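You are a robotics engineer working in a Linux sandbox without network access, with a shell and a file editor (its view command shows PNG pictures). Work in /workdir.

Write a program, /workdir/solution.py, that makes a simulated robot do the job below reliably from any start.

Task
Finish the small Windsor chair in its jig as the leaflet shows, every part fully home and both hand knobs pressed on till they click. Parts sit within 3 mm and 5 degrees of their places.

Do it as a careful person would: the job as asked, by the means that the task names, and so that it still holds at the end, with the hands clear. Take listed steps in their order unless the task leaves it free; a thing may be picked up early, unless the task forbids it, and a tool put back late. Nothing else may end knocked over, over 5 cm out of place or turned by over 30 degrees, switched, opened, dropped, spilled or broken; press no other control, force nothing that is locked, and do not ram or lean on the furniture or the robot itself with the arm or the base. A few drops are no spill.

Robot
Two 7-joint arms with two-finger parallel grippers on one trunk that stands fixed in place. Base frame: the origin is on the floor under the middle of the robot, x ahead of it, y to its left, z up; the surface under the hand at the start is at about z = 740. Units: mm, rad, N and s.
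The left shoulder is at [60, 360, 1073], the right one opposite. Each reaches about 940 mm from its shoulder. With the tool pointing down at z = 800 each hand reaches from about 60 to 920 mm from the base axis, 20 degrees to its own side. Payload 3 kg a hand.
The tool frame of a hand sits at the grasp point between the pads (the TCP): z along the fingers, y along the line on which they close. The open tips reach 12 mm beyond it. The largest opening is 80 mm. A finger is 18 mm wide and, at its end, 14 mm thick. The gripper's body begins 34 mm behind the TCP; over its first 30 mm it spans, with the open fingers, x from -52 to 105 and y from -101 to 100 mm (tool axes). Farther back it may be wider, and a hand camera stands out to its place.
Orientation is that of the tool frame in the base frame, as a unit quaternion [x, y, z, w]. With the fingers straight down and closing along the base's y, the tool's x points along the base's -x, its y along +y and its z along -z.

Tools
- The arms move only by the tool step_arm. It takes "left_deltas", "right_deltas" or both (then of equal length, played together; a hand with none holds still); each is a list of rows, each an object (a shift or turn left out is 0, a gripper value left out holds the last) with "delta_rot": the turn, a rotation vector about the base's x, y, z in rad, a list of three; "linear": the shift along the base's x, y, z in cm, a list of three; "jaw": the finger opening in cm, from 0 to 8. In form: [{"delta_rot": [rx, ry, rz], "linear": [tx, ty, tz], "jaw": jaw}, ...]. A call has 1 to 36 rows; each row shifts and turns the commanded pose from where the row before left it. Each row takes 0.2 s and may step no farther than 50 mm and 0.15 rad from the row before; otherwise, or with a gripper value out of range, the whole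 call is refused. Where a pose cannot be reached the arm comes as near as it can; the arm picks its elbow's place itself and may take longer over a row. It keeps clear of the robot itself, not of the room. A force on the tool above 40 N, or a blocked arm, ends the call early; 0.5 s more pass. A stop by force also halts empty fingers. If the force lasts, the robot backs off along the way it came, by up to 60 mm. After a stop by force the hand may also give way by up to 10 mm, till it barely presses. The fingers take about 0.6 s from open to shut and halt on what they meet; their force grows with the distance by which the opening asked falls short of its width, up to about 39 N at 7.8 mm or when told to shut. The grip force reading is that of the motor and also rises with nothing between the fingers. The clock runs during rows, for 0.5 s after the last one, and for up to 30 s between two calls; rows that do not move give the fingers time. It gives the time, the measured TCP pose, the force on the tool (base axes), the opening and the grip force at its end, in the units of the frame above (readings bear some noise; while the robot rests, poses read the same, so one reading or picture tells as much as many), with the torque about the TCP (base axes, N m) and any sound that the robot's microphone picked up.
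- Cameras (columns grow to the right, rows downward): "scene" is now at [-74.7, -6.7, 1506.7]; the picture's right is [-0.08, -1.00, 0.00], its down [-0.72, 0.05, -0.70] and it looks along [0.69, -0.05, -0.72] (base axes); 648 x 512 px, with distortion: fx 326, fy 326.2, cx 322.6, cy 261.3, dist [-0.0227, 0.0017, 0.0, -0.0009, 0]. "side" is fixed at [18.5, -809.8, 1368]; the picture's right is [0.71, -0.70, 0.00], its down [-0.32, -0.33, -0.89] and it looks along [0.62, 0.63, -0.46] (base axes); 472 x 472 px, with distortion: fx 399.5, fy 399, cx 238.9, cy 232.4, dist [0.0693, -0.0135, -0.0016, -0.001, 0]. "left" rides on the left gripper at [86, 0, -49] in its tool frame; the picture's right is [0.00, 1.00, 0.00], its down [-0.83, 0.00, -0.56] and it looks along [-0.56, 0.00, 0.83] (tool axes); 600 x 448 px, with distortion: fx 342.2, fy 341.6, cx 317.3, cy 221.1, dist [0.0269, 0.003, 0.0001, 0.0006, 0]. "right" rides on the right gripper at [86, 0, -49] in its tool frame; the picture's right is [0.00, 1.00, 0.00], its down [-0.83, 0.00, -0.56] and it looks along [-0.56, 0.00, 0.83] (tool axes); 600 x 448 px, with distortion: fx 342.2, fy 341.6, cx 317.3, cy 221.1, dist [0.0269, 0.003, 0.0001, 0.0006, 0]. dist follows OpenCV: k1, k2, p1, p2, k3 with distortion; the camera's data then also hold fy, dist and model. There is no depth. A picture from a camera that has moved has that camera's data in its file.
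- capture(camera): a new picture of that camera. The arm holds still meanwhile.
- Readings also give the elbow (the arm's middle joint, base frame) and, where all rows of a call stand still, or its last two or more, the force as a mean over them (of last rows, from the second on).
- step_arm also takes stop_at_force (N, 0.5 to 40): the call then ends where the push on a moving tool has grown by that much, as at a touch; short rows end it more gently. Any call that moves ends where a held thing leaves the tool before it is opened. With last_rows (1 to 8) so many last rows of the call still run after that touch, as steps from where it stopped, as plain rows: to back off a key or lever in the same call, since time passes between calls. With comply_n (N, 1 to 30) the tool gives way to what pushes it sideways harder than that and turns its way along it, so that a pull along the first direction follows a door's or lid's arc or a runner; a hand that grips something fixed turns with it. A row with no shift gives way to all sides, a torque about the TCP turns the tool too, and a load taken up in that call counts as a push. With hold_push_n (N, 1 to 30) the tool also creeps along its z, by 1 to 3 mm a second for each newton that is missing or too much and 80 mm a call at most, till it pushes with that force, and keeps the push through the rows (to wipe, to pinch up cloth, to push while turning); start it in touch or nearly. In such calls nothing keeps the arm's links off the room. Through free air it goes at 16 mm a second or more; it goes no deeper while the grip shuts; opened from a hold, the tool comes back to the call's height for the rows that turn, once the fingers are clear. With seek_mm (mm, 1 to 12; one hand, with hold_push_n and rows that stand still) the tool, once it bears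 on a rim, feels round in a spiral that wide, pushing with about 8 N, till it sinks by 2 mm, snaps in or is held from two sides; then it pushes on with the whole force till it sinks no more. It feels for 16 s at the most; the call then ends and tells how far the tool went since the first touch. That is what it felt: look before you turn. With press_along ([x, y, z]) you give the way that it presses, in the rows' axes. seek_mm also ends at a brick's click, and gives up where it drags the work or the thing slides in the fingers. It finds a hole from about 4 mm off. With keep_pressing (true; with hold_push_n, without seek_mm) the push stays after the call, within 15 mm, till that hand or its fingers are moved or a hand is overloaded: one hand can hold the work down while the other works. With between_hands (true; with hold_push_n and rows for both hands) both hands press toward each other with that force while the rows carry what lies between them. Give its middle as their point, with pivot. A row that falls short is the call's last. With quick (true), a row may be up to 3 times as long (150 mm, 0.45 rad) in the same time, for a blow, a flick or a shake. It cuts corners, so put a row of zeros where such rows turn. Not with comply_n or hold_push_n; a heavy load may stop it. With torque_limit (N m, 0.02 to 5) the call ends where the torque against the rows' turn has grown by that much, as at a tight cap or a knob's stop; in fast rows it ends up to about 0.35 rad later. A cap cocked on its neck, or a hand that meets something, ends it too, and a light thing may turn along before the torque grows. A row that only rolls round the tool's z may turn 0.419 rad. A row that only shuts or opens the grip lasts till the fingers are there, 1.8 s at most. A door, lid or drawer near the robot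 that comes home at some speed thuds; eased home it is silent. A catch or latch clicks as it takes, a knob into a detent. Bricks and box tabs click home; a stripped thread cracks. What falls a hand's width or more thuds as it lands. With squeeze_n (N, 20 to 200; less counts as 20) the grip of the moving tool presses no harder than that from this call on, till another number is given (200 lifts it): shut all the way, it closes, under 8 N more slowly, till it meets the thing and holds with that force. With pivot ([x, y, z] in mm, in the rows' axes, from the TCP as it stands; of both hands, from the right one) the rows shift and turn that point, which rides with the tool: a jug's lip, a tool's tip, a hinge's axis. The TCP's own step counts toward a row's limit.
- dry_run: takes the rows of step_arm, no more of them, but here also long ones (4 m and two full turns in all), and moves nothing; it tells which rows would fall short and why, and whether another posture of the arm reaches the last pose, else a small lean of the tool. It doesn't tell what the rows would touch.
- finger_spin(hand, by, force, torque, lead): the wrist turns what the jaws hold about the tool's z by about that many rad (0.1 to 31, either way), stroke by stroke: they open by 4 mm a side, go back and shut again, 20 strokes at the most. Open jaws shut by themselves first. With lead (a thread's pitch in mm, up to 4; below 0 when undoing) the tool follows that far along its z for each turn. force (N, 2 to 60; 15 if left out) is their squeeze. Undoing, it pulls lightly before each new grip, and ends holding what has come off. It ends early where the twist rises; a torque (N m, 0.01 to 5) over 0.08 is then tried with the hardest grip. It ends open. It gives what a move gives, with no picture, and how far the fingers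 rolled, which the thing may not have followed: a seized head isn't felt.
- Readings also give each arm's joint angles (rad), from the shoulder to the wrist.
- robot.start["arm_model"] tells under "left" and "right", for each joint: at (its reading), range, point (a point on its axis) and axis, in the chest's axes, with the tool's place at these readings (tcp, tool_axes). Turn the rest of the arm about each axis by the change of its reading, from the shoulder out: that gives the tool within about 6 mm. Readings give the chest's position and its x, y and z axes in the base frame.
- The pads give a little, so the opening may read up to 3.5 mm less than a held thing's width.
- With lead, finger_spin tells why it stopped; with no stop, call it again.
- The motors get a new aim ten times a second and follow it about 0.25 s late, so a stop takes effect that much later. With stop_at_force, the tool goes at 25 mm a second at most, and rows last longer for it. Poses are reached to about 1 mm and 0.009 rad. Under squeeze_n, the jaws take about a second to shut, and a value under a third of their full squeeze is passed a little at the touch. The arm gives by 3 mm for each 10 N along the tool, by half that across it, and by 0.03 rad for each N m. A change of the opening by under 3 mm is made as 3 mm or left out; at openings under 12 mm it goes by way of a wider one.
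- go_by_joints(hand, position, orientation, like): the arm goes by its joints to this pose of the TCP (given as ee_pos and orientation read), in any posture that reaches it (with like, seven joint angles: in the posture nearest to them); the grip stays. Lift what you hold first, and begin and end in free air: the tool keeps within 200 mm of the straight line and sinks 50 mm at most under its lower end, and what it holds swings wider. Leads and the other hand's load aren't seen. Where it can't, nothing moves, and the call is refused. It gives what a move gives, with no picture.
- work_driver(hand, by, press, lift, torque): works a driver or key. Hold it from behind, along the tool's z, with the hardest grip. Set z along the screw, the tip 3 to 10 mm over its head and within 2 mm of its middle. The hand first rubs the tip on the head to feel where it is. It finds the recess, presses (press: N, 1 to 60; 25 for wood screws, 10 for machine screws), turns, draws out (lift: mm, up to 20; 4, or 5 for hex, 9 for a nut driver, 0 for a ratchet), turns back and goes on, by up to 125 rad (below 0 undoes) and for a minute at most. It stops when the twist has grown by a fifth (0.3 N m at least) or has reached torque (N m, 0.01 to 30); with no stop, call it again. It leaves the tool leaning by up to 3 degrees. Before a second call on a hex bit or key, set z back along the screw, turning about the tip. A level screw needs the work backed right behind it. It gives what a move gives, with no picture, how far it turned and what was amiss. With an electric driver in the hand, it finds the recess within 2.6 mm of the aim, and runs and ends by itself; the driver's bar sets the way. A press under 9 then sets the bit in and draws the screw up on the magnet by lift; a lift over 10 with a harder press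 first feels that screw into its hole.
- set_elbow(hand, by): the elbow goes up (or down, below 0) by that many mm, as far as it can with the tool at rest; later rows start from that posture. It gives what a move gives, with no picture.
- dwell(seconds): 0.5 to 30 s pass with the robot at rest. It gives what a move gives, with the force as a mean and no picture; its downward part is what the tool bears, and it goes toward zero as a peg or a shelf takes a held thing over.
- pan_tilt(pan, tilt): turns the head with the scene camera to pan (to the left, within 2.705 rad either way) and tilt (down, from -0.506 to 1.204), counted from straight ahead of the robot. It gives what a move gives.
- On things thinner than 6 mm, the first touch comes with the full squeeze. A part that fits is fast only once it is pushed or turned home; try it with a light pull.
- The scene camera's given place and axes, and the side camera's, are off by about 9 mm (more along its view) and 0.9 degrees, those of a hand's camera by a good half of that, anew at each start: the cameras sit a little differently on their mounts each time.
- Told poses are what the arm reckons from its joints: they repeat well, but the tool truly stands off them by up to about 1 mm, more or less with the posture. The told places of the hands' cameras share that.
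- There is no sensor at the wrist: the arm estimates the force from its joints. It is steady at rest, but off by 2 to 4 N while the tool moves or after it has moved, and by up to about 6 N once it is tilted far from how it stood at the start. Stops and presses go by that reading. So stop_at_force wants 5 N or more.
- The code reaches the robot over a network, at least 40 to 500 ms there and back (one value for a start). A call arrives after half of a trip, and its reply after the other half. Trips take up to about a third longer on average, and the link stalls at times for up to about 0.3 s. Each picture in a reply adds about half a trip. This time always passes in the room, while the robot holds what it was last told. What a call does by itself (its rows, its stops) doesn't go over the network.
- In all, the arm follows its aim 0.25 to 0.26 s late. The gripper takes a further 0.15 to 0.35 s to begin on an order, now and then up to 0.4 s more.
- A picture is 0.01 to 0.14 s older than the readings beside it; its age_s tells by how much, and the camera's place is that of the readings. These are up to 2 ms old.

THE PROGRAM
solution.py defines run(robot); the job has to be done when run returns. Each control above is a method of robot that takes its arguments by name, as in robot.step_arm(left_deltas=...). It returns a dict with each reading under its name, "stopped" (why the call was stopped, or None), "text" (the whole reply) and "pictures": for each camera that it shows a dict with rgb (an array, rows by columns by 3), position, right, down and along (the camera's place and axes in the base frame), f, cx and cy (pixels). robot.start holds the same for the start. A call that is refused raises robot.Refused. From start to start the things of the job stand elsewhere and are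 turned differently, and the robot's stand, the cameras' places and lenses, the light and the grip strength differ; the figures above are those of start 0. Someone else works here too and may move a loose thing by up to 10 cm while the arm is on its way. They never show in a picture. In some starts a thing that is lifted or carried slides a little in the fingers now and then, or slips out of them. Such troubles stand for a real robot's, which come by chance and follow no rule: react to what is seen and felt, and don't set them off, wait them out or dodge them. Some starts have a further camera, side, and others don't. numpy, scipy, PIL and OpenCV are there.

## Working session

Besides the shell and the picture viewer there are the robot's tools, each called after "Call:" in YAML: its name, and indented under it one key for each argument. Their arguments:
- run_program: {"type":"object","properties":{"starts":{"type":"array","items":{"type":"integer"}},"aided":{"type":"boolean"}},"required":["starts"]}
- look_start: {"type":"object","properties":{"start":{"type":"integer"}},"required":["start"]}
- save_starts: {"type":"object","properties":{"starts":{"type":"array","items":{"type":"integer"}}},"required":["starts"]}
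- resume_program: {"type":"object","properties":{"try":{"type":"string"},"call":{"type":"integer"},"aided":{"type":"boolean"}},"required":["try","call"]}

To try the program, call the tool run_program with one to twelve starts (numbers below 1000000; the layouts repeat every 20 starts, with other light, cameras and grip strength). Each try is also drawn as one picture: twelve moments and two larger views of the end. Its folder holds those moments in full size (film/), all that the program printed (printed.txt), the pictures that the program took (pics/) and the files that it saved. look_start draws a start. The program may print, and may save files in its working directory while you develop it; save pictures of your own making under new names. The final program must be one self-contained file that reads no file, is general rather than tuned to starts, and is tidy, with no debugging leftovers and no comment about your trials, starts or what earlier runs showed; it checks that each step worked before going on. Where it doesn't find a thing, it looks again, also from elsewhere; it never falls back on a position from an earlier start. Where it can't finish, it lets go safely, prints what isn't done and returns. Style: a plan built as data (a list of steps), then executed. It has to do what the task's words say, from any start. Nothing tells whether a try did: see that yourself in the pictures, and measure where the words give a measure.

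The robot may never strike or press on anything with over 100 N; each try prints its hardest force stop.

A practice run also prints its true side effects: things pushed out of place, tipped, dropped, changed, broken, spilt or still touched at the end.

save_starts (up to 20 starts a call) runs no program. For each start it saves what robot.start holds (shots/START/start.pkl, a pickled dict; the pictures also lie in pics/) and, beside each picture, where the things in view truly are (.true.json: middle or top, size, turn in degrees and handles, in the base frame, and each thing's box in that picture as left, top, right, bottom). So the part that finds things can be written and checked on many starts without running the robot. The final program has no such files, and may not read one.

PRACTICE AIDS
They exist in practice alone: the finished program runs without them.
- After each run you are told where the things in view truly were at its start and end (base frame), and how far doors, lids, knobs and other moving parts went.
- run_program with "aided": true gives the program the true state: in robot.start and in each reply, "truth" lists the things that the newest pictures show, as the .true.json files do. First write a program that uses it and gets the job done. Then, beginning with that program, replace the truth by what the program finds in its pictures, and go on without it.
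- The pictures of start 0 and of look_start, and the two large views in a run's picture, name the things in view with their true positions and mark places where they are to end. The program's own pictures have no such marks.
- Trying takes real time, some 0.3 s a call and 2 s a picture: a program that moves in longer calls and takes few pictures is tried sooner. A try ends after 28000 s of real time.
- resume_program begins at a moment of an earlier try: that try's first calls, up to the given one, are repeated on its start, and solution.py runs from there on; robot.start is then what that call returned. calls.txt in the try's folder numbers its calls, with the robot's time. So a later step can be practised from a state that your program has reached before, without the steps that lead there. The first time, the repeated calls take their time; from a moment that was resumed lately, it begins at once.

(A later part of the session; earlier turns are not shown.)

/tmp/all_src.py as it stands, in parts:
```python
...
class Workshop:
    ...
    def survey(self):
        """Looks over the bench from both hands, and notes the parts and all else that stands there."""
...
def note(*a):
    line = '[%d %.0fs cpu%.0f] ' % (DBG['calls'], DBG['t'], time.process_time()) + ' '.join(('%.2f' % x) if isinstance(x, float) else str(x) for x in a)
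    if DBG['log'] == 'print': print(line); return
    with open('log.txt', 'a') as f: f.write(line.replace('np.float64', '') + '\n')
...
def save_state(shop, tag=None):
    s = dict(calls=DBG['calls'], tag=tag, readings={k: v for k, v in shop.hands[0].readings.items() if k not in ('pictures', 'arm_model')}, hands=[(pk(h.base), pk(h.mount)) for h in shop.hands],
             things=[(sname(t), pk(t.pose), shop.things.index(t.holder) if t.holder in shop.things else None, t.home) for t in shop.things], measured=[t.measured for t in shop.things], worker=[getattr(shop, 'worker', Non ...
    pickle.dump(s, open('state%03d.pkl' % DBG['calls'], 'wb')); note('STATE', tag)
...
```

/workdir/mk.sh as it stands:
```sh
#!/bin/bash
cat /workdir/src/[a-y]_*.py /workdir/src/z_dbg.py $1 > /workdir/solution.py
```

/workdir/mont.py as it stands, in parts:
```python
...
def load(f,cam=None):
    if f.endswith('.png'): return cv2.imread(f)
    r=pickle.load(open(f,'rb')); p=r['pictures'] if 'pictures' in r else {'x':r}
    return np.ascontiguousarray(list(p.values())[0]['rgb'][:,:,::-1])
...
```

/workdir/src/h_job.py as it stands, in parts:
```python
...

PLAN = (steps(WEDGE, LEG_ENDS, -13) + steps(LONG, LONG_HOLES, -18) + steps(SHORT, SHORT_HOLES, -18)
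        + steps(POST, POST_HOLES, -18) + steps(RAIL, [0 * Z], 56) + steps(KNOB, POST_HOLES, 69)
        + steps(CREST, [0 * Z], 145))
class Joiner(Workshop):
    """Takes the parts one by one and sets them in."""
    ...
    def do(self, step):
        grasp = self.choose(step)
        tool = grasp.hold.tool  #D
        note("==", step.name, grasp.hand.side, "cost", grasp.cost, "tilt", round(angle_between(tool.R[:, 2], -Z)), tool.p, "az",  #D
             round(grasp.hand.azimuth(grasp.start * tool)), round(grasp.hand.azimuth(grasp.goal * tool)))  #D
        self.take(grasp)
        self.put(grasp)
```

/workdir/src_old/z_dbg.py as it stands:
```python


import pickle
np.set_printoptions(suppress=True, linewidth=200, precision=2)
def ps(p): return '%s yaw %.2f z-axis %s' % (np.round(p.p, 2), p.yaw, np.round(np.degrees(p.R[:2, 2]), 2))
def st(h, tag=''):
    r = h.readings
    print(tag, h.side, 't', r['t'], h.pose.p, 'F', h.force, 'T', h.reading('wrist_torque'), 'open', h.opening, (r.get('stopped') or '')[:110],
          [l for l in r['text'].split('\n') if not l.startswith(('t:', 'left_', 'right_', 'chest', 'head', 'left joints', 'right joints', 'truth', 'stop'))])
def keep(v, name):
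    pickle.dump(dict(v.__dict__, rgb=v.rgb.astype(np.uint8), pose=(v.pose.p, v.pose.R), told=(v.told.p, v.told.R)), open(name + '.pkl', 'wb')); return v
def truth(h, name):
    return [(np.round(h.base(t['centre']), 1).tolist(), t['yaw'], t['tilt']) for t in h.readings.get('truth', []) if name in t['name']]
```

```bash
cd /workdir; ls runs; nproc; free -g
```

```text
002_start1
003_start2
004_start2
005_start2
006_start2
007_start2
008_start2
009_start2
010_start10
010_start15
010_start4
010_start8
011_start0
011_start1
011_start2
011_start3
011_start4
011_start5
011_start6
011_start7
011_start8
011_start9
012_start2
012_start4
012_start7
012_start9
013_start2
014_start2
015_start7
016_start7
2
               total        used        free      shared  buff/cache   available
Mem:               3           0           3           0           0           3
Swap:              0           0           0
```

```bash
cd /workdir && sed -i 's/steps(WEDGE, LEG_ENDS, -13)/steps(WEDGE, LEG_ENDS, -12)/' src/h_job.py && cat > x6.py <<'E'
import traceback
def run(robot):
    shop=Joiner(robot); step=None
    try:
        shop.survey(); save_state(shop,0)
        for k,step in enumerate(PLAN):
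            shop.do(step); save_state(shop,k+1)
    except Exception as e:
        print('TROUBLE',step and step.name,e); note('TROUBLE',traceback.format_exc()[-600:])
E
./mk.sh x6.py; df -h /workdir | tail -1; du -sh runs
```

```text
/dev/vda        252G  2.4G   79G   3% /
890M	runs
```

Call:
run_program:
  starts: [100,101,102,103,104,105,106,107,108,109,110,111]

```text
start 100: the program ran to its end; ended at 755 s after 476 calls; force stops 0; side effects: none; picture: runs/017_start100/film.png
truly, at the start (base frame, mm): long spindle middle [726.0, 285.0, 835.0], turned -63.0 degrees; long spindle middle [746.0, 244.0, 835.0], turned -63.0 degrees; long spindle middle [766.0, 204.0, 835.0], turned -63.0 degrees; long spindle middle [786.0, 164.0, 835.0], turned -63.0 degrees; long spindle middle [807.0, 124.0, 835.0], turned -63.0 degrees; short spindle middle [687.0, 240.0, 789.0], turned -63.0 degrees; short spindle middle [707.0, 200.0, 789.0], turned -63.0 degrees; short spindle middle [727.0, 159.0, 789.0], turned -63.0 degrees; short spindle middle [747.0, 119.0, 789.0], turned -63.0 degrees; arm post middle [648.0, 195.0, 793.0], turned -63.0 degrees; arm post middle [688.0, 115.0, 793.0], turned -63.0 degrees; bent arm rail middle [688.0, -339.0, 753.0], turned -11.0 degrees; curved crest rail middle [453.0, -155.0, 755.0], turned -80.0 degrees; walnut leg wedge middle [521.0, 166.0, 759.0], turned -122.0 degrees; walnut leg wedge middle [500.0, 132.0, 759.0], turned -122.0 degrees; walnut leg wedge middle [479.0, 98.0, 759.0], turned -122.0 degrees
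truly, at the end (base frame, mm): long spindle middle [695.0, -155.0, 946.0], turned -84.0 degrees; long spindle middle [710.0, -128.0, 946.0], turned -146.0 degrees; long spindle middle [715.0, -98.0, 946.0], turned -125.0 degrees; long spindle middle [710.0, -68.0, 946.0], turned -106.0 degrees; long spindle middle [694.0, -41.0, 946.0], turned -67.0 degrees; short spindle middle [668.0, -177.0, 900.0], turned 0.0 degrees; short spindle middle [667.0, -20.0, 900.0], turned -23.0 degrees; short spindle middle [634.0, -186.0, 900.0], turned -9.0 degrees; short spindle middle [633.0, -11.0, 900.0], turned -83.0 degrees; arm post middle [592.0, -187.0, 904.0], turned -93.0 degrees; arm post middle [591.0, -11.0, 905.0], turned -38.0 degrees; bent arm rail middle [648.0, -98.0, 937.0], turned -90.0 degrees; curved crest rail middle [698.0, -98.0, 1035.0], turned -90.0 degrees; walnut leg wedge middle [653.0, -63.0, 877.0], turned -90.0 degrees; walnut leg wedge middle [569.0, -47.0, 878.0], turned -90.0 degrees; walnut leg wedge middle [570.0, -151.0, 878.0], turned -90.0 degrees

start 101: the program ran to its end; ended at 516 s after 296 calls; force stops 0; side effects: wc short is still touched; picture: runs/017_start101/film.png
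truly, at the start (base frame, mm): long spindle middle [665.0, 350.0, 835.0], turned -89.0 degrees; long spindle middle [666.0, 305.0, 835.0], turned -89.0 degrees; long spindle middle [666.0, 260.0, 835.0], turned -89.0 degrees; long spindle middle [667.0, 215.0, 835.0], turned -89.0 degrees; long spindle middle [667.0, 170.0, 835.0], turned -89.0 degrees; short spindle middle [610.0, 327.0, 789.0], turned -89.0 degrees; short spindle middle [611.0, 282.0, 789.0], turned -89.0 degrees; short spindle middle [612.0, 237.0, 789.0], turned -89.0 degrees; short spindle middle [612.0, 192.0, 789.0], turned -89.0 degrees; arm post middle [556.0, 304.0, 793.0], turned -89.0 degrees; arm post middle [557.0, 214.0, 793.0], turned -89.0 degrees; bent arm rail middle [585.0, -377.0, 752.0], turned 79.0 degrees; curved crest rail middle [390.0, -434.0, 755.0], turned 19.0 degrees; walnut hand knob middle [384.0, -295.0, 748.0], turned 27.0 degrees; walnut hand knob middle [361.0, 37.0, 748.0], turned -110.0 degrees; small windsor chair middle [531.0, -50.0, 808.0], turned -90.0 degrees
truly, at the end (base frame, mm): long spindle middle [594.0, 7.0, 946.0], turned -116.0 degrees; long spindle middle [609.0, -19.0, 946.0], turned -161.0 degrees; long spindle middle [615.0, -49.0, 946.0], turned -178.0 degrees; long spindle middle [610.0, -79.0, 946.0], turned 155.0 degrees; long spindle middle [595.0, -106.0, 946.0], turned -76.0 degrees; short spindle middle [567.0, -128.0, 900.0], turned 30.0 degrees; short spindle middle [566.0, 29.0, 900.0], turned 0.0 degrees; short spindle middle [612.0, 237.0, 789.0], turned -89.0 degrees; short spindle middle [505.0, -41.0, 1039.0], turned -150.0 degrees; arm post middle [556.0, 304.0, 793.0], turned -89.0 degrees; arm post middle [557.0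, 214.0, 793.0], turned -89.0 degrees; bent arm rail middle [585.0, -377.0, 752.0], turned 79.0 degrees; curved crest rail middle [390.0, -434.0, 755.0], turned 19.0 degrees; walnut leg wedge middle [553.0, -14.0, 878.0], turned -90.0 degrees; walnut leg wedge middle [469.0, 2.0, 878.0], turned 90.0 degrees; walnut leg wedge middle [469.0, -102.0, 878.0], turned 90.0 degrees
TROUBLE short spindle 3 of 4 the left hand didn't arrive: out of reach

start 102: the program ran to its end; ended at 675 s after 447 calls; force stops 0; side effects: none; picture: runs/017_start102/film.png
truly, at the start (base frame, mm): long spindle middle [618.0, 315.0, 835.0], turned -78.0 degrees; long spindle middle [627.0, 271.0, 835.0], turned -78.0 degrees; long spindle middle [636.0, 227.0, 835.0], turned -78.0 degrees; long spindle middle [645.0, 183.0, 835.0], turned -78.0 degrees; long spindle middle [654.0, 139.0, 835.0], turned -78.0 degrees; short spindle middle [569.0, 282.0, 789.0], turned -78.0 degrees; short spindle middle [578.0, 238.0, 789.0], turned -78.0 degrees; short spindle middle [587.0, 194.0, 789.0], turned -78.0 degrees; short spindle middle [596.0, 150.0, 789.0], turned -78.0 degrees; arm post middle [519.0, 249.0, 793.0], turned -78.0 degrees; arm post middle [538.0, 161.0, 793.0], turned -78.0 degrees; bent arm rail middle [645.0, -367.0, 758.0], turned -88.0 degrees; curved crest rail middle [462.0, -278.0, 755.0], turned 37.0 degrees; walnut leg wedge middle [424.0, 174.0, 759.0], turned -103.0 degrees; walnut leg wedge middle [416.0, 135.0, 759.0], turned -103.0 degrees; walnut leg wedge middle [407.0, 96.0, 759.0], turned -103.0 degrees
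truly, at the end (base frame, mm): long spindle middle [659.0, -80.0, 946.0], turned -138.0 degrees; long spindle middle [665.0, -50.0, 946.0], turned -119.0 degrees; long spindle middle [659.0, -20.0, 946.0], turned -97.0 degrees; long spindle middle [644.0, 6.0, 946.0], turned -94.0 degrees; long spindle middle [644.0, -107.0, 946.0], turned -61.0 degrees; short spindle middle [617.0, -129.0, 900.0], turned 35.0 degrees; short spindle middle [616.0, 28.0, 900.0], turned -6.0 degrees; short spindle middle [583.0, -138.0, 900.0], turned -10.0 degrees; short spindle middle [582.0, 37.0, 900.0], turned 30.0 degrees; arm post middle [540.0, 38.0, 904.0], turned -91.0 degrees; arm post middle [541.0, -139.0, 905.0], turned -63.0 degrees; bent arm rail middle [598.0, -50.0, 937.0], turned -90.0 degrees; curved crest rail middle [462.0, -278.0, 755.0], turned 37.0 degrees; walnut leg wedge middle [602.0, -15.0, 877.0], turned -90.0 degrees; walnut leg wedge middle [603.0, -86.0, 877.0], turned -90.0 degrees; walnut hand knob middle [541.0, -139.0, 952.0], turned 47.0 degrees
TROUBLE crest rail 1 of 1 the right hand didn't arrive: out of reach

start 103: the program ran to its end; ended at 652 s after 422 calls; force stops 0; side effects: none; picture: runs/017_start103/film.png
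truly, at the start (base frame, mm): long spindle middle [631.0, 404.0, 835.0], turned -104.0 degrees; long spindle middle [621.0, 360.0, 835.0], turned -104.0 degrees; long spindle middle [610.0, 316.0, 835.0], turned -104.0 degrees; long spindle middle [600.0, 272.0, 835.0], turned -104.0 degrees; long spindle middle [589.0, 229.0, 835.0], turned -104.0 degrees; short spindle middle [573.0, 395.0, 789.0], turned -104.0 degrees; short spindle middle [562.0, 351.0, 789.0], turned -104.0 degrees; short spindle middle [551.0, 307.0, 789.0], turned -104.0 degrees; short spindle middle [541.0, 264.0, 789.0], turned -104.0 degrees; arm post middle [514.0, 386.0, 793.0], turned -104.0 degrees; arm post middle [493.0, 298.0, 793.0], turned -104.0 degrees; bent arm rail middle [580.0, -308.0, 749.0], turned 1.0 degrees; curved crest rail middle [388.0, -166.0, 755.0], turned -97.0 degrees; walnut leg wedge middle [355.0, 427.0, 759.0], turned -76.0 degrees; walnut leg wedge middle [365.0, 389.0, 759.0], turned -76.0 degrees; walnut leg wedge middle [374.0, 350.0, 759.0], turned -76.0 degrees
truly, at the end (base frame, mm): long spindle middle [595.0, 107.0, 946.0], turned -144.0 degrees; long spindle middle [610.0, 80.0, 946.0], turned -164.0 degrees; long spindle middle [616.0, 50.0, 946.0], turned 180.0 degrees; long spindle middle [610.0, 20.0, 946.0], turned 153.0 degrees; long spindle middle [595.0, -6.0, 946.0], turned -152.0 degrees; short spindle middle [567.0, -28.0, 900.0], turned 30.0 degrees; short spindle middle [567.0, 128.0, 900.0], turned -8.0 degrees; short spindle middle [533.0, 138.0, 900.0], turned -120.0 degrees; short spindle middle [534.0, -38.0, 900.0], turned -44.0 degrees; arm post middle [491.0, 138.0, 904.0], turned -132.0 degrees; arm post middle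 [492.0, -38.0, 904.0], turned -160.0 degrees; bent arm rail middle [549.0, 50.0, 937.0], turned -90.0 degrees; curved crest rail middle [388.0, -166.0, 755.0], turned -97.0 degrees; walnut leg wedge middle [469.0, 102.0, 878.0], turned -90.0 degrees; walnut leg wedge middle [469.0, -2.0, 878.0], turned -90.0 degrees; walnut leg wedge middle [553.0, 86.0, 877.0], turned -90.0 degrees
TROUBLE hand knob 2 of 2 the right hand didn't arrive: out of reach

start 104: the program ran to its end; ended at 429 s after 263 calls; force stops 0; side effects: none; picture: runs/017_start104/film.png
truly, at the start (base frame, mm): long spindle middle [750.0, 253.0, 835.0], turned -88.0 degrees; long spindle middle [751.0, 208.0, 835.0], turned -88.0 degrees; long spindle middle [753.0, 163.0, 835.0], turned -88.0 degrees; long spindle middle [754.0, 118.0, 835.0], turned -88.0 degrees; long spindle middle [755.0, 73.0, 835.0], turned -88.0 degrees; short spindle middle [696.0, 229.0, 789.0], turned -88.0 degrees; short spindle middle [697.0, 184.0, 789.0], turned -88.0 degrees; short spindle middle [698.0, 139.0, 789.0], turned -88.0 degrees; short spindle middle [700.0, 94.0, 789.0], turned -88.0 degrees; arm post middle [641.0, 205.0, 793.0], turned -88.0 degrees; arm post middle [644.0, 115.0, 793.0], turned -88.0 degrees; bent arm rail middle [749.0, -403.0, 749.0], turned 92.0 degrees; curved crest rail middle [522.0, -421.0, 755.0], turned 30.0 degrees; walnut leg wedge middle [539.0, 115.0, 759.0], turned -102.0 degrees; walnut leg wedge middle [531.0, 76.0, 759.0], turned -102.0 degrees; walnut leg wedge middle [523.0, 37.0, 759.0], turned -102.0 degrees
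truly, at the end (base frame, mm): long spindle middle [766.0, -150.0, 946.0], turned -154.0 degrees; long spindle middle [745.0, -94.0, 946.0], turned -102.0 degrees; long spindle middle [761.0, -120.0, 946.0], turned -152.0 degrees; long spindle middle [760.0, -181.0, 946.0], turned 161.0 degrees; long spindle middle [745.0, -207.0, 946.0], turned -107.0 degrees; short spindle middle [696.0, 229.0, 789.0], turned -88.0 degrees; short spindle middle [697.0, 184.0, 789.0], turned -88.0 degrees; short spindle middle [698.0, 139.0, 789.0], turned -88.0 degrees; short spindle middle [700.0, 94.0, 789.0], turned -88.0 degrees; arm post middle [641.0, 205.0, 793.0], turned -88.0 degrees; arm post middle [644.0, 115.0, 793.0], turned -88.0 degrees; bent arm rail middle [749.0, -403.0, 749.0], turned 92.0 degrees; curved crest rail middle [522.0, -421.0, 755.0], turned 30.0 degrees; walnut leg wedge middle [704.0, -186.0, 877.0], turned -90.0 degrees; walnut hand knob middle [506.0, -577.0, 748.0], turned 79.0 degrees; walnut hand knob middle [498.0, -274.0, 748.0], turned -145.0 degrees
TROUBLE short spindle 1 of 4 the left hand didn't arrive: out of reach

start 105: the program ran to its end; ended at 536 s after 305 calls; force stops 0; side effects: wc short is still touched; picture: runs/017_start105/film.png
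truly, at the start (base frame, mm): long spindle middle [638.0, 184.0, 835.0], turned -112.0 degrees; long spindle middle [621.0, 142.0, 835.0], turned -112.0 degrees; long spindle middle [605.0, 101.0, 835.0], turned -112.0 degrees; long spindle middle [588.0, 59.0, 835.0], turned -112.0 degrees; long spindle middle [571.0, 17.0, 835.0], turned -112.0 degrees; short spindle middle [579.0, 184.0, 789.0], turned -112.0 degrees; short spindle middle [562.0, 142.0, 789.0], turned -112.0 degrees; short spindle middle [545.0, 100.0, 789.0], turned -112.0 degrees; short spindle middle [528.0, 59.0, 789.0], turned -112.0 degrees; arm post middle [519.0, 183.0, 793.0], turned -112.0 degrees; arm post middle [486.0, 100.0, 793.0], turned -112.0 degrees; bent arm rail middle [547.0, -472.0, 754.0], turned -90.0 degrees; curved crest rail middle [386.0, -453.0, 755.0], turned -114.0 degrees; walnut leg wedge middle [336.0, 229.0, 759.0], turned -80.0 degrees; walnut leg wedge middle [343.0, 190.0, 759.0], turned -80.0 degrees; walnut leg wedge middle [350.0, 150.0, 759.0], turned -80.0 degrees
truly, at the end (base frame, mm): long spindle middle [547.0, -94.0, 946.0], turned -137.0 degrees; long spindle middle [562.0, -120.0, 946.0], turned -160.0 degrees; long spindle middle [567.0, -150.0, 946.0], turned 178.0 degrees; long spindle middle [562.0, -181.0, 946.0], turned 160.0 degrees; long spindle middle [547.0, -207.0, 946.0], turned -171.0 degrees; short spindle middle [516.0, -230.0, 934.0], turned 33.0 degrees; short spindle middle [562.0, 142.0, 789.0], turned -112.0 degrees; short spindle middle [545.0, 100.0, 789.0], turned -112.0 degrees; short spindle middle [528.0, 59.0, 789.0], turned -112.0 degrees; arm post middle [519.0, 183.0, 793.0], turned -112.0 degrees; arm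 post middle [486.0, 100.0, 793.0], turned -112.0 degrees; bent arm rail middle [547.0, -472.0, 754.0], turned -90.0 degrees; curved crest rail middle [386.0, -453.0, 755.0], turned -114.0 degrees; walnut leg wedge middle [422.0, -98.0, 878.0], turned -90.0 degrees; walnut leg wedge middle [422.0, -202.0, 878.0], turned -90.0 degrees; walnut leg wedge middle [506.0, -114.0, 878.0], turned -90.0 degrees
TROUBLE short spindle 1 of 4 the short spindle won't go in

start 106: the program ran to its end; ended at 175 s after 106 calls; force stops 0; side effects: none; picture: runs/017_start106/film.png
truly, at the start (base frame, mm): long spindle middle [807.0, 186.0, 835.0], turned -115.0 degrees; long spindle middle [789.0, 145.0, 835.0], turned -115.0 degrees; long spindle middle [770.0, 104.0, 835.0], turned -115.0 degrees; long spindle middle [751.0, 63.0, 835.0], turned -115.0 degrees; long spindle middle [732.0, 23.0, 835.0], turned -115.0 degrees; short spindle middle [748.0, 189.0, 789.0], turned -115.0 degrees; short spindle middle [729.0, 148.0, 789.0], turned -115.0 degrees; short spindle middle [710.0, 107.0, 789.0], turned -115.0 degrees; short spindle middle [692.0, 66.0, 789.0], turned -115.0 degrees; arm post middle [689.0, 191.0, 793.0], turned -115.0 degrees; arm post middle [651.0, 110.0, 793.0], turned -115.0 degrees; bent arm rail middle [764.0, -442.0, 751.0], turned 7.0 degrees; curved crest rail middle [551.0, -445.0, 755.0], turned -79.0 degrees; walnut leg wedge middle [532.0, 200.0, 759.0], turned -100.0 degrees; walnut leg wedge middle [526.0, 160.0, 759.0], turned -100.0 degrees; walnut leg wedge middle [519.0, 121.0, 759.0], turned -100.0 degrees
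truly, at the end (base frame, mm): long spindle middle [807.0, 186.0, 835.0], turned -115.0 degrees; long spindle middle [789.0, 145.0, 835.0], turned -115.0 degrees; long spindle middle [770.0, 104.0, 835.0], turned -115.0 degrees; long spindle middle [751.0, 63.0, 835.0], turned -115.0 degrees; long spindle middle [732.0, 23.0, 835.0], turned -115.0 degrees; short spindle middle [748.0, 189.0, 789.0], turned -115.0 degrees; short spindle middle [729.0, 148.0, 789.0], turned -115.0 degrees; short spindle middle [710.0, 107.0, 789.0], turned -115.0 degrees; short spindle middle [692.0, 66.0, 789.0], turned -115.0 degrees; arm post middle [689.0, 191.0, 793.0], turned -115.0 degrees; arm post middle [651.0, 110.0, 793.0], turned -115.0 degrees; bent arm rail middle [764.0, -442.0, 751.0], turned 7.0 degrees; curved crest rail middle [551.0, -445.0, 755.0], turned -79.0 degrees; walnut leg wedge middle [532.0, 198.0, 759.0], turned -100.0 degrees; walnut leg wedge middle [525.0, 159.0, 759.0], turned -100.0 degrees; walnut hand knob middle [471.0, -428.0, 748.0], turned 56.0 degrees
TROUBLE wedge 3 of 4 the left hand didn't arrive: out of reach

start 107: the program ran to its end; ended at 704 s after 475 calls; force stops 0; side effects: none; picture: runs/017_start107/film.png
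truly, at the start (base frame, mm): long spindle middle [715.0, 430.0, 835.0], turned -66.0 degrees; long spindle middle [734.0, 389.0, 835.0], turned -66.0 degrees; long spindle middle [752.0, 348.0, 835.0], turned -66.0 degrees; long spindle middle [771.0, 307.0, 835.0], turned -66.0 degrees; long spindle middle [789.0, 266.0, 835.0], turned -66.0 degrees; short spindle middle [674.0, 387.0, 789.0], turned -66.0 degrees; short spindle middle [693.0, 346.0, 789.0], turned -66.0 degrees; short spindle middle [712.0, 305.0, 789.0], turned -66.0 degrees; short spindle middle [730.0, 264.0, 789.0], turned -66.0 degrees; arm post middle [634.0, 344.0, 793.0], turned -66.0 degrees; arm post middle [671.0, 262.0, 793.0], turned -66.0 degrees; bent arm rail middle [604.0, -256.0, 758.0], turned -83.0 degrees; curved crest rail middle [441.0, -39.0, 755.0], turned 127.0 degrees; walnut leg wedge middle [499.0, 359.0, 759.0], turned -109.0 degrees; walnut leg wedge middle [486.0, 322.0, 759.0], turned -109.0 degrees; walnut leg wedge middle [473.0, 284.0, 759.0], turned -109.0 degrees
truly, at the end (base frame, mm): long spindle middle [694.0, -7.0, 946.0], turned -86.0 degrees; long spindle middle [709.0, 19.0, 946.0], turned -139.0 degrees; long spindle middle [715.0, 49.0, 946.0], turned -117.0 degrees; long spindle middle [710.0, 80.0, 946.0], turned -97.0 degrees; long spindle middle [694.0, 106.0, 946.0], turned -83.0 degrees; short spindle middle [666.0, -29.0, 900.0], turned 33.0 degrees; short spindle middle [667.0, 128.0, 900.0], turned -5.0 degrees; short spindle middle [633.0, 138.0, 900.0], turned -106.0 degrees; short spindle middle [633.0, -38.0, 900.0], turned -43.0 degrees; arm post middle [590.0, -38.0, 904.0], turned -95.0 degrees; arm post middle [591.0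, 138.0, 904.0], turned -117.0 degrees; bent arm rail middle [648.0, 50.0, 937.0], turned -90.0 degrees; curved crest rail middle [697.0, 49.0, 1035.0], turned -90.0 degrees; walnut leg wedge middle [569.0, 102.0, 878.0], turned -90.0 degrees; walnut leg wedge middle [569.0, -2.0, 878.0], turned -90.0 degrees; walnut leg wedge middle [653.0, 85.0, 877.0], turned -90.0 degrees

start 108: the program ran to its end; ended at 814 s after 470 calls; force stops 0; side effects: none; picture: runs/017_start108/film.png
truly, at the start (base frame, mm): long spindle middle [558.0, 395.0, 835.0], turned -83.0 degrees; long spindle middle [564.0, 351.0, 835.0], turned -83.0 degrees; long spindle middle [570.0, 306.0, 835.0], turned -83.0 degrees; long spindle middle [576.0, 261.0, 835.0], turned -83.0 degrees; long spindle middle [582.0, 217.0, 835.0], turned -83.0 degrees; short spindle middle [507.0, 366.0, 789.0], turned -83.0 degrees; short spindle middle [513.0, 321.0, 789.0], turned -83.0 degrees; short spindle middle [518.0, 277.0, 789.0], turned -83.0 degrees; short spindle middle [524.0, 232.0, 789.0], turned -83.0 degrees; arm post middle [455.0, 336.0, 793.0], turned -83.0 degrees; arm post middle [467.0, 247.0, 793.0], turned -83.0 degrees; bent arm rail middle [613.0, -265.0, 749.0], turned 95.0 degrees; curved crest rail middle [391.0, -397.0, 755.0], turned 3.0 degrees; walnut leg wedge middle [352.0, 324.0, 759.0], turned -93.0 degrees; walnut leg wedge middle [350.0, 284.0, 759.0], turned -93.0 degrees; walnut leg wedge middle [347.0, 244.0, 759.0], turned -93.0 degrees
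truly, at the end (base frame, mm): long spindle middle [616.0, 0.0, 946.0], turned -118.0 degrees; long spindle middle [611.0, 30.0, 946.0], turned -98.0 degrees; long spindle middle [596.0, 57.0, 946.0], turned -109.0 degrees; long spindle middle [611.0, -30.0, 946.0], turned 157.0 degrees; long spindle middle [595.0, -57.0, 946.0], turned -74.0 degrees; short spindle middle [568.0, 78.0, 900.0], turned -2.0 degrees; short spindle middle [534.0, 88.0, 900.0], turned -114.0 degrees; short spindle middle [534.0, -88.0, 900.0], turned -38.0 degrees; arm post middle [492.0, 88.0, 904.0], turned -116.0 degrees; arm post middle [492.0, -88.0, 904.0], turned -99.0 degrees; bent arm rail middle [549.0, 0.0, 937.0], turned -90.0 degrees; curved crest rail middle [386.0, -343.0, 755.0], turned 1.0 degrees; walnut leg wedge middle [471.0, 52.0, 878.0], turned -90.0 degrees; walnut leg wedge middle [555.0, 36.0, 878.0], turned -90.0 degrees; walnut hand knob middle [492.0, -88.0, 952.0], turned 58.0 degrees; walnut hand knob middle [493.0, 88.0, 952.0], turned -15.0 degrees
TROUBLE crest rail 1 of 1 the crest rail isn't where it was

start 109: the program ran to its end; ended at 606 s after 415 calls; force stops 0; side effects: none; picture: runs/017_start109/film.png
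truly, at the start (base frame, mm): long spindle middle [640.0, 347.0, 835.0], turned -88.0 degrees; long spindle middle [641.0, 302.0, 835.0], turned -88.0 degrees; long spindle middle [643.0, 257.0, 835.0], turned -88.0 degrees; long spindle middle [644.0, 212.0, 835.0], turned -88.0 degrees; long spindle middle [645.0, 167.0, 835.0], turned -88.0 degrees; short spindle middle [586.0, 323.0, 789.0], turned -88.0 degrees; short spindle middle [587.0, 278.0, 789.0], turned -88.0 degrees; short spindle middle [588.0, 233.0, 789.0], turned -88.0 degrees; short spindle middle [589.0, 188.0, 789.0], turned -88.0 degrees; arm post middle [531.0, 299.0, 793.0], turned -88.0 degrees; arm post middle [534.0, 209.0, 793.0], turned -88.0 degrees; bent arm rail middle [646.0, -298.0, 758.0], turned -86.0 degrees; curved crest rail middle [484.0, -372.0, 755.0], turned -93.0 degrees; walnut leg wedge middle [449.0, 308.0, 759.0], turned -106.0 degrees; walnut leg wedge middle [438.0, 269.0, 759.0], turned -106.0 degrees; walnut leg wedge middle [427.0, 231.0, 759.0], turned -106.0 degrees
truly, at the end (base frame, mm): long spindle middle [661.0, -20.0, 946.0], turned -96.0 degrees; long spindle middle [645.0, 7.0, 946.0], turned -116.0 degrees; long spindle middle [666.0, -50.0, 946.0], turned 178.0 degrees; long spindle middle [660.0, -80.0, 946.0], turned 174.0 degrees; long spindle middle [645.0, -106.0, 946.0], turned -157.0 degrees; short spindle middle [617.0, -129.0, 900.0], turned 38.0 degrees; short spindle middle [618.0, 28.0, 900.0], turned -6.0 degrees; short spindle middle [584.0, 38.0, 900.0], turned -119.0 degrees; short spindle middle [583.0, -138.0, 900.0], turned -37.0 degrees; arm post middle [542.0, 38.0, 904.0], turned -106.0 degrees; arm post middle [541.0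, -138.0, 904.0], turned -102.0 degrees; bent arm rail middle [599.0, -50.0, 937.0], turned -90.0 degrees; curved crest rail middle [484.0, -372.0, 755.0], turned -93.0 degrees; walnut leg wedge middle [603.0, -86.0, 877.0], turned -90.0 degrees; walnut leg wedge middle [519.0, 2.0, 878.0], turned -90.0 degrees; walnut leg wedge middle [519.0, -102.0, 878.0], turned -90.0 degrees
TROUBLE hand knob 1 of 2 the fingers missed the hand knob

start 110: the program ran to its end; ended at 707 s after 397 calls; force stops 0; side effects: none; picture: runs/017_start110/film.png
truly, at the start (base frame, mm): long spindle middle [685.0, 254.0, 835.0], turned -99.0 degrees; long spindle middle [678.0, 209.0, 835.0], turned -99.0 degrees; long spindle middle [671.0, 165.0, 835.0], turned -99.0 degrees; long spindle middle [665.0, 120.0, 835.0], turned -99.0 degrees; long spindle middle [658.0, 76.0, 835.0], turned -99.0 degrees; short spindle middle [627.0, 239.0, 789.0], turned -99.0 degrees; short spindle middle [620.0, 195.0, 789.0], turned -99.0 degrees; short spindle middle [614.0, 150.0, 789.0], turned -99.0 degrees; short spindle middle [607.0, 106.0, 789.0], turned -99.0 degrees; arm post middle [569.0, 225.0, 793.0], turned -99.0 degrees; arm post middle [556.0, 136.0, 793.0], turned -99.0 degrees; bent arm rail middle [605.0, -422.0, 752.0], turned -171.0 degrees; curved crest rail middle [441.0, -397.0, 755.0], turned -92.0 degrees; walnut leg wedge middle [426.0, 281.0, 759.0], turned -127.0 degrees; walnut leg wedge middle [401.0, 250.0, 759.0], turned -127.0 degrees; walnut leg wedge middle [377.0, 218.0, 759.0], turned -127.0 degrees
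truly, at the end (base frame, mm): long spindle middle [595.0, -43.0, 946.0], turned -131.0 degrees; long spindle middle [610.0, -69.0, 946.0], turned -162.0 degrees; long spindle middle [615.0, -99.0, 946.0], turned 177.0 degrees; long spindle middle [610.0, -129.0, 946.0], turned 159.0 degrees; long spindle middle [595.0, -156.0, 946.0], turned -161.0 degrees; short spindle middle [568.0, -178.0, 900.0], turned 20.0 degrees; short spindle middle [567.0, -21.0, 900.0], turned -14.0 degrees; short spindle middle [533.0, -11.0, 900.0], turned -119.0 degrees; short spindle middle [534.0, -187.0, 900.0], turned -41.0 degrees; arm post middle [492.0, -11.0, 904.0], turned -120.0 degrees; arm post middle [492.0, -187.0, 904.0], turned -95.0 degrees; bent arm rail middle [605.0, -422.0, 752.0], turned -171.0 degrees; curved crest rail middle [441.0, -397.0, 755.0], turned -92.0 degrees; walnut leg wedge middle [554.0, -135.0, 878.0], turned -90.0 degrees; walnut leg wedge middle [554.0, -63.0, 878.0], turned -90.0 degrees; walnut leg wedge middle [470.0, -151.0, 878.0], turned 90.0 degrees
TROUBLE arm rail 1 of 1 the fingers met something on their way to the arm rail

start 111: the program ran to its end; ended at 751 s after 427 calls; force stops 0; side effects: none; picture: runs/017_start111/film.png
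truly, at the start (base frame, mm): long spindle middle [735.0, 253.0, 835.0], turned -92.0 degrees; long spindle middle [734.0, 208.0, 835.0], turned -92.0 degrees; long spindle middle [732.0, 163.0, 835.0], turned -92.0 degrees; long spindle middle [731.0, 118.0, 835.0], turned -92.0 degrees; long spindle middle [730.0, 73.0, 835.0], turned -92.0 degrees; short spindle middle [679.0, 232.0, 789.0], turned -92.0 degrees; short spindle middle [678.0, 187.0, 789.0], turned -92.0 degrees; short spindle middle [677.0, 142.0, 789.0], turned -92.0 degrees; short spindle middle [676.0, 97.0, 789.0], turned -92.0 degrees; arm post middle [624.0, 211.0, 793.0], turned -92.0 degrees; arm post middle [621.0, 121.0, 793.0], turned -92.0 degrees; bent arm rail middle [694.0, -383.0, 749.0], turned 60.0 degrees; curved crest rail middle [464.0, -330.0, 755.0], turned -93.0 degrees; walnut leg wedge middle [498.0, 271.0, 759.0], turned -88.0 degrees; walnut leg wedge middle [499.0, 231.0, 759.0], turned -88.0 degrees; walnut leg wedge middle [500.0, 191.0, 759.0], turned -88.0 degrees
truly, at the end (base frame, mm): long spindle middle [711.0, -69.0, 946.0], turned -115.0 degrees; long spindle middle [696.0, -43.0, 946.0], turned -112.0 degrees; long spindle middle [716.0, -100.0, 946.0], turned -176.0 degrees; long spindle middle [711.0, -130.0, 946.0], turned 173.0 degrees; long spindle middle [696.0, -156.0, 946.0], turned -144.0 degrees; short spindle middle [668.0, -178.0, 900.0], turned 8.0 degrees; short spindle middle [634.0, -187.0, 900.0], turned -15.0 degrees; short spindle middle [634.0, -12.0, 900.0], turned -13.0 degrees; arm post middle [592.0, -12.0, 904.0], turned -108.0 degrees; arm post middle [592.0, -188.0, 905.0], turned -95.0 degrees; bent arm rail middle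 [649.0, -100.0, 937.0], turned -90.0 degrees; curved crest rail middle [464.0, -330.0, 755.0], turned -93.0 degrees; walnut leg wedge middle [570.0, -48.0, 878.0], turned -90.0 degrees; walnut leg wedge middle [570.0, -152.0, 878.0], turned -90.0 degrees; walnut leg wedge middle [654.0, -64.0, 877.0], turned -90.0 degrees; walnut leg wedge middle [654.0, -136.0, 877.0], turned -90.0 degrees
TROUBLE hand knob 2 of 2 the hand knob isn't where it was
```

```bash
cd /workdir; for s in 101 102 103 104 106; do echo "== $s"; grep -v "anchor\|seek " runs/017_start$s/log.txt | grep -n "elbow\|  !" | tail -3 | cut -c1-420; done; grep -c elbow runs/017_start*/log.txt
```

```text
== 101
38:[124 214s cpu27]   ! right step_arm [-39.69 -52.19  16.11] F [ 0.8 -0.3 -0.2] open 13.30 ["stopped in row 12 (right hand): FORCE"]
48:[141 246s cpu30]   ! right step_arm [-41.37  52.51  27.72] F [ 1.1 -1.1 -0.4] open 13.30 ["stopped in row 11 (right hand): FORCE"]
131:[296 516s cpu55]   ! left step_arm [ -6.17  10.27 182.95] F [-0.7  0.8  0.9] open 10.70 ['left hand out of reach, approached as far as the arm can: row 18 (row 18: joint 1 at its end (1 is at the shoulder); short by 13.0 mm and 0.052 rad)']
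== 102
185:[411 618s cpu70]   ! right step_arm [-18.01 -87.84  81.91] F [-0.6 -0.2 19.6] open 20.10 ['heard: snap']
196:[436 654s cpu72]   ! right step_arm [-19.53  90.06  81.62] F [ 0.6 -0.7 17.9] open 19.10 ['heard: snap']
202:[447 675s cpu74]   ! right step_arm [-84.68 -42.87 302.12] F [2.6 1.1 1.7] open 79.90 ['right hand out of reach, approached as far as the arm can: row 9 (row 9: the arm would meet the other arm; short by 9.0 mm and 0.017 rad)']
== 103
182:[416 642s cpu71]   ! right step_arm [-17.45 -87.07  83.44] F [ 0.3 -0.7  3.1] open 19.80 ["stopped in row 11 (right hand): FORCE"]
184:[417 643s cpu71]   ! right step_arm [-17.05 -87.47  80.44] F [-2.8 -0.9 16.7] open 19.80 ['heard: snap']
188:[422 652s cpu74]   ! right step_arm [-188.21 -280.73   15.85] F [ 0.1 -0.2 -0.8] open 79.60 ['right hand out of reach, approached as far as the arm can: row 7 (row 7: joint 4 at its end (1 is at the shoulder); short by 26.0 mm and 0.035 rad)']
== 104
67:[169 274s cpu34]   ! right step_arm [ 80.81 -56.25 156.35] F [1.4 0.6 0.1] open 6.30 ["stopped in row 11 (right hand): FORCE"]
109:[263 429s cpu48]   ! left step_arm [-200.4   202.42  232.73] F [ 2.1 -1.9  1.4] open 79.90 ['left hand out of reach, approached as far as the arm can: row 10 (row 10: the arm would meet the other arm; short by 25.0 mm and 0.052 rad)']
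== 106
33:[106 175s cpu26]   ! left step_arm [-205.4   254.55  265.57] F [-1.3  0.7 -2.7] open 80.10 ['left hand out of reach, approached as far as the arm can: row 9 (row 9: the arm would meet the other arm; short by 42.0 mm and 0.052 rad)']
runs/017_start100/log.txt:0
runs/017_start101/log.txt:0
runs/017_start102/log.txt:0
runs/017_start103/log.txt:0
runs/017_start104/log.txt:0
runs/017_start105/log.txt:0
runs/017_start106/log.txt:0
runs/017_start107/log.txt:0
runs/017_start108/log.txt:0
runs/017_start109/log.txt:1
runs/017_start110/log.txt:0
runs/017_start111/log.txt:0
```

```bash
cd /workdir && cat > t.py <<'E'
import pickle,numpy as np,glob
s=pickle.load(open(glob.glob('shots/*/start.pkl')[0],'rb'))
m=s['arm_model']; print(m.keys())
for side in m:
    print(side, m[side].keys() if isinstance(m[side],dict) else type(m[side]))
    print(m[side])
print([k for k in s])
E
python3 t.py; grep -l dry_run *.py; tail -3 runs/017_start101/calls.txt | cut -c1-300; ls runs/017_start101 | head -5; ls runs/017_start101/film
```

```text
dict_keys(['left', 'right'])
left dict_keys(['at', 'range', 'point', 'axis', 'slides', 'tcp', 'tool_axes'])
{'at': [0.03368, -0.65851, 0.05847, 2.52043, 0.0356, 1.27863, 0.07069], 'range': [[-2.86234, 2.86234], [-1.72788, 1.72788], [-2.86234, 2.86234], [0.10472, 3.03687], [-2.86234, 2.86234], [-0.57596, 3.12414], [-3.64774, 2.07694]], 'point': [[60.0, 360.0, 0.0], [60.0, 360.0, 0.0], [-133.3, 366.5, 249.9], [-68.3, 359.5, 300.3], [322.0, 329.3, 268.8], [322.0, 329.3, 268.8], [409.9, 323.4, 161.9]], 'axis': [[0.0, 0.0, -1.0], [0.0337, 0.9994, 0.0], [0.6116, -0.0206, -0.7909], [0.0799, 0.9962, 0.0358], [-0.9554, 0.0663, 0.2877], [0.0697, 0.9976, 0.0018], [-0.0005, -0.0017, 1.0]], 'slides': [False, False, False, False, False, False, False], 'tcp': [409.9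, 323.6, 61.9], 'tool_axes': [[-1.0, -0.0009, -0.0005], [-0.0009, 1.0, 0.0017], [0.0005, 0.0017, -1.0]]}
right dict_keys(['at', 'range', 'point', 'axis', 'slides', 'tcp', 'tool_axes'])
{'at': [0.55117, 0.20455, 0.09407, 1.75196, -0.02059, 1.1863, 0.65066], 'range': [[-2.86234, 2.86234], [-1.72788, 1.72788], [-2.86234, 2.86234], [0.10472, 3.03687], [-2.86234, 2.86234], [-0.57596, 3.12414], [-3.64774, 2.07694]], 'point': [[60.0, -360.0, 0.0], [60.0, -360.0, 0.0], [114.7, -326.4, 309.4], [179.1, -277.7, 292.7], [487.9, -44.6, 225.0], [487.9, -44.6, 225.0], [557.9, 8.7, 118.0]], 'axis': [[0.0, 0.0, 1.0], [-0.5237, 0.8519, 0.0], [0.1731, 0.1064, 0.9791], [-0.5997, 0.8, 0.0191], [0.7373, 0.5616, -0.3753], [-0.606, 0.7955, -0.0001], [-0.0001, -0.0002, -1.0]], 'slides': [False, False, False, False, False, False, False], 'tcp': [557.9, 8.7, 18.0], 'tool_axes': [[-1.0, -0.0003, 0.0001], [-0.0003, 1.0, -0.0002], [-0.0001, -0.0002, -1.0]]}
['stopped', 'text', 't', 'left_ee_pos', 'left_orientation', 'left_contact_force', 'left_wrist_torque', 'left_opening', 'left_gripper_force', 'left_joint angles', 'left_elbow', 'right_ee_pos', 'right_orientation', 'right_contact_force', 'right_wrist_torque', 'right_opening', 'right_gripper_force', 'right_joint angles', 'right_elbow', 'chest position', 'chest axes', 'head pan, tilt', 'pictures', 'arm_model']
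294 508.8 s step_arm
295 510.4 s step_arm
296 515.5 s step_arm
calls.txt
film
film.png
log.txt
p005.pkl
00_0s.png
01_24s.png
02_45s.png
03_71s.png
04_112s.png
05_149s.png
06_177s.png
07_230s.png
08_286s.png
09_357s.png
10_426s.png
11_516s.png
```

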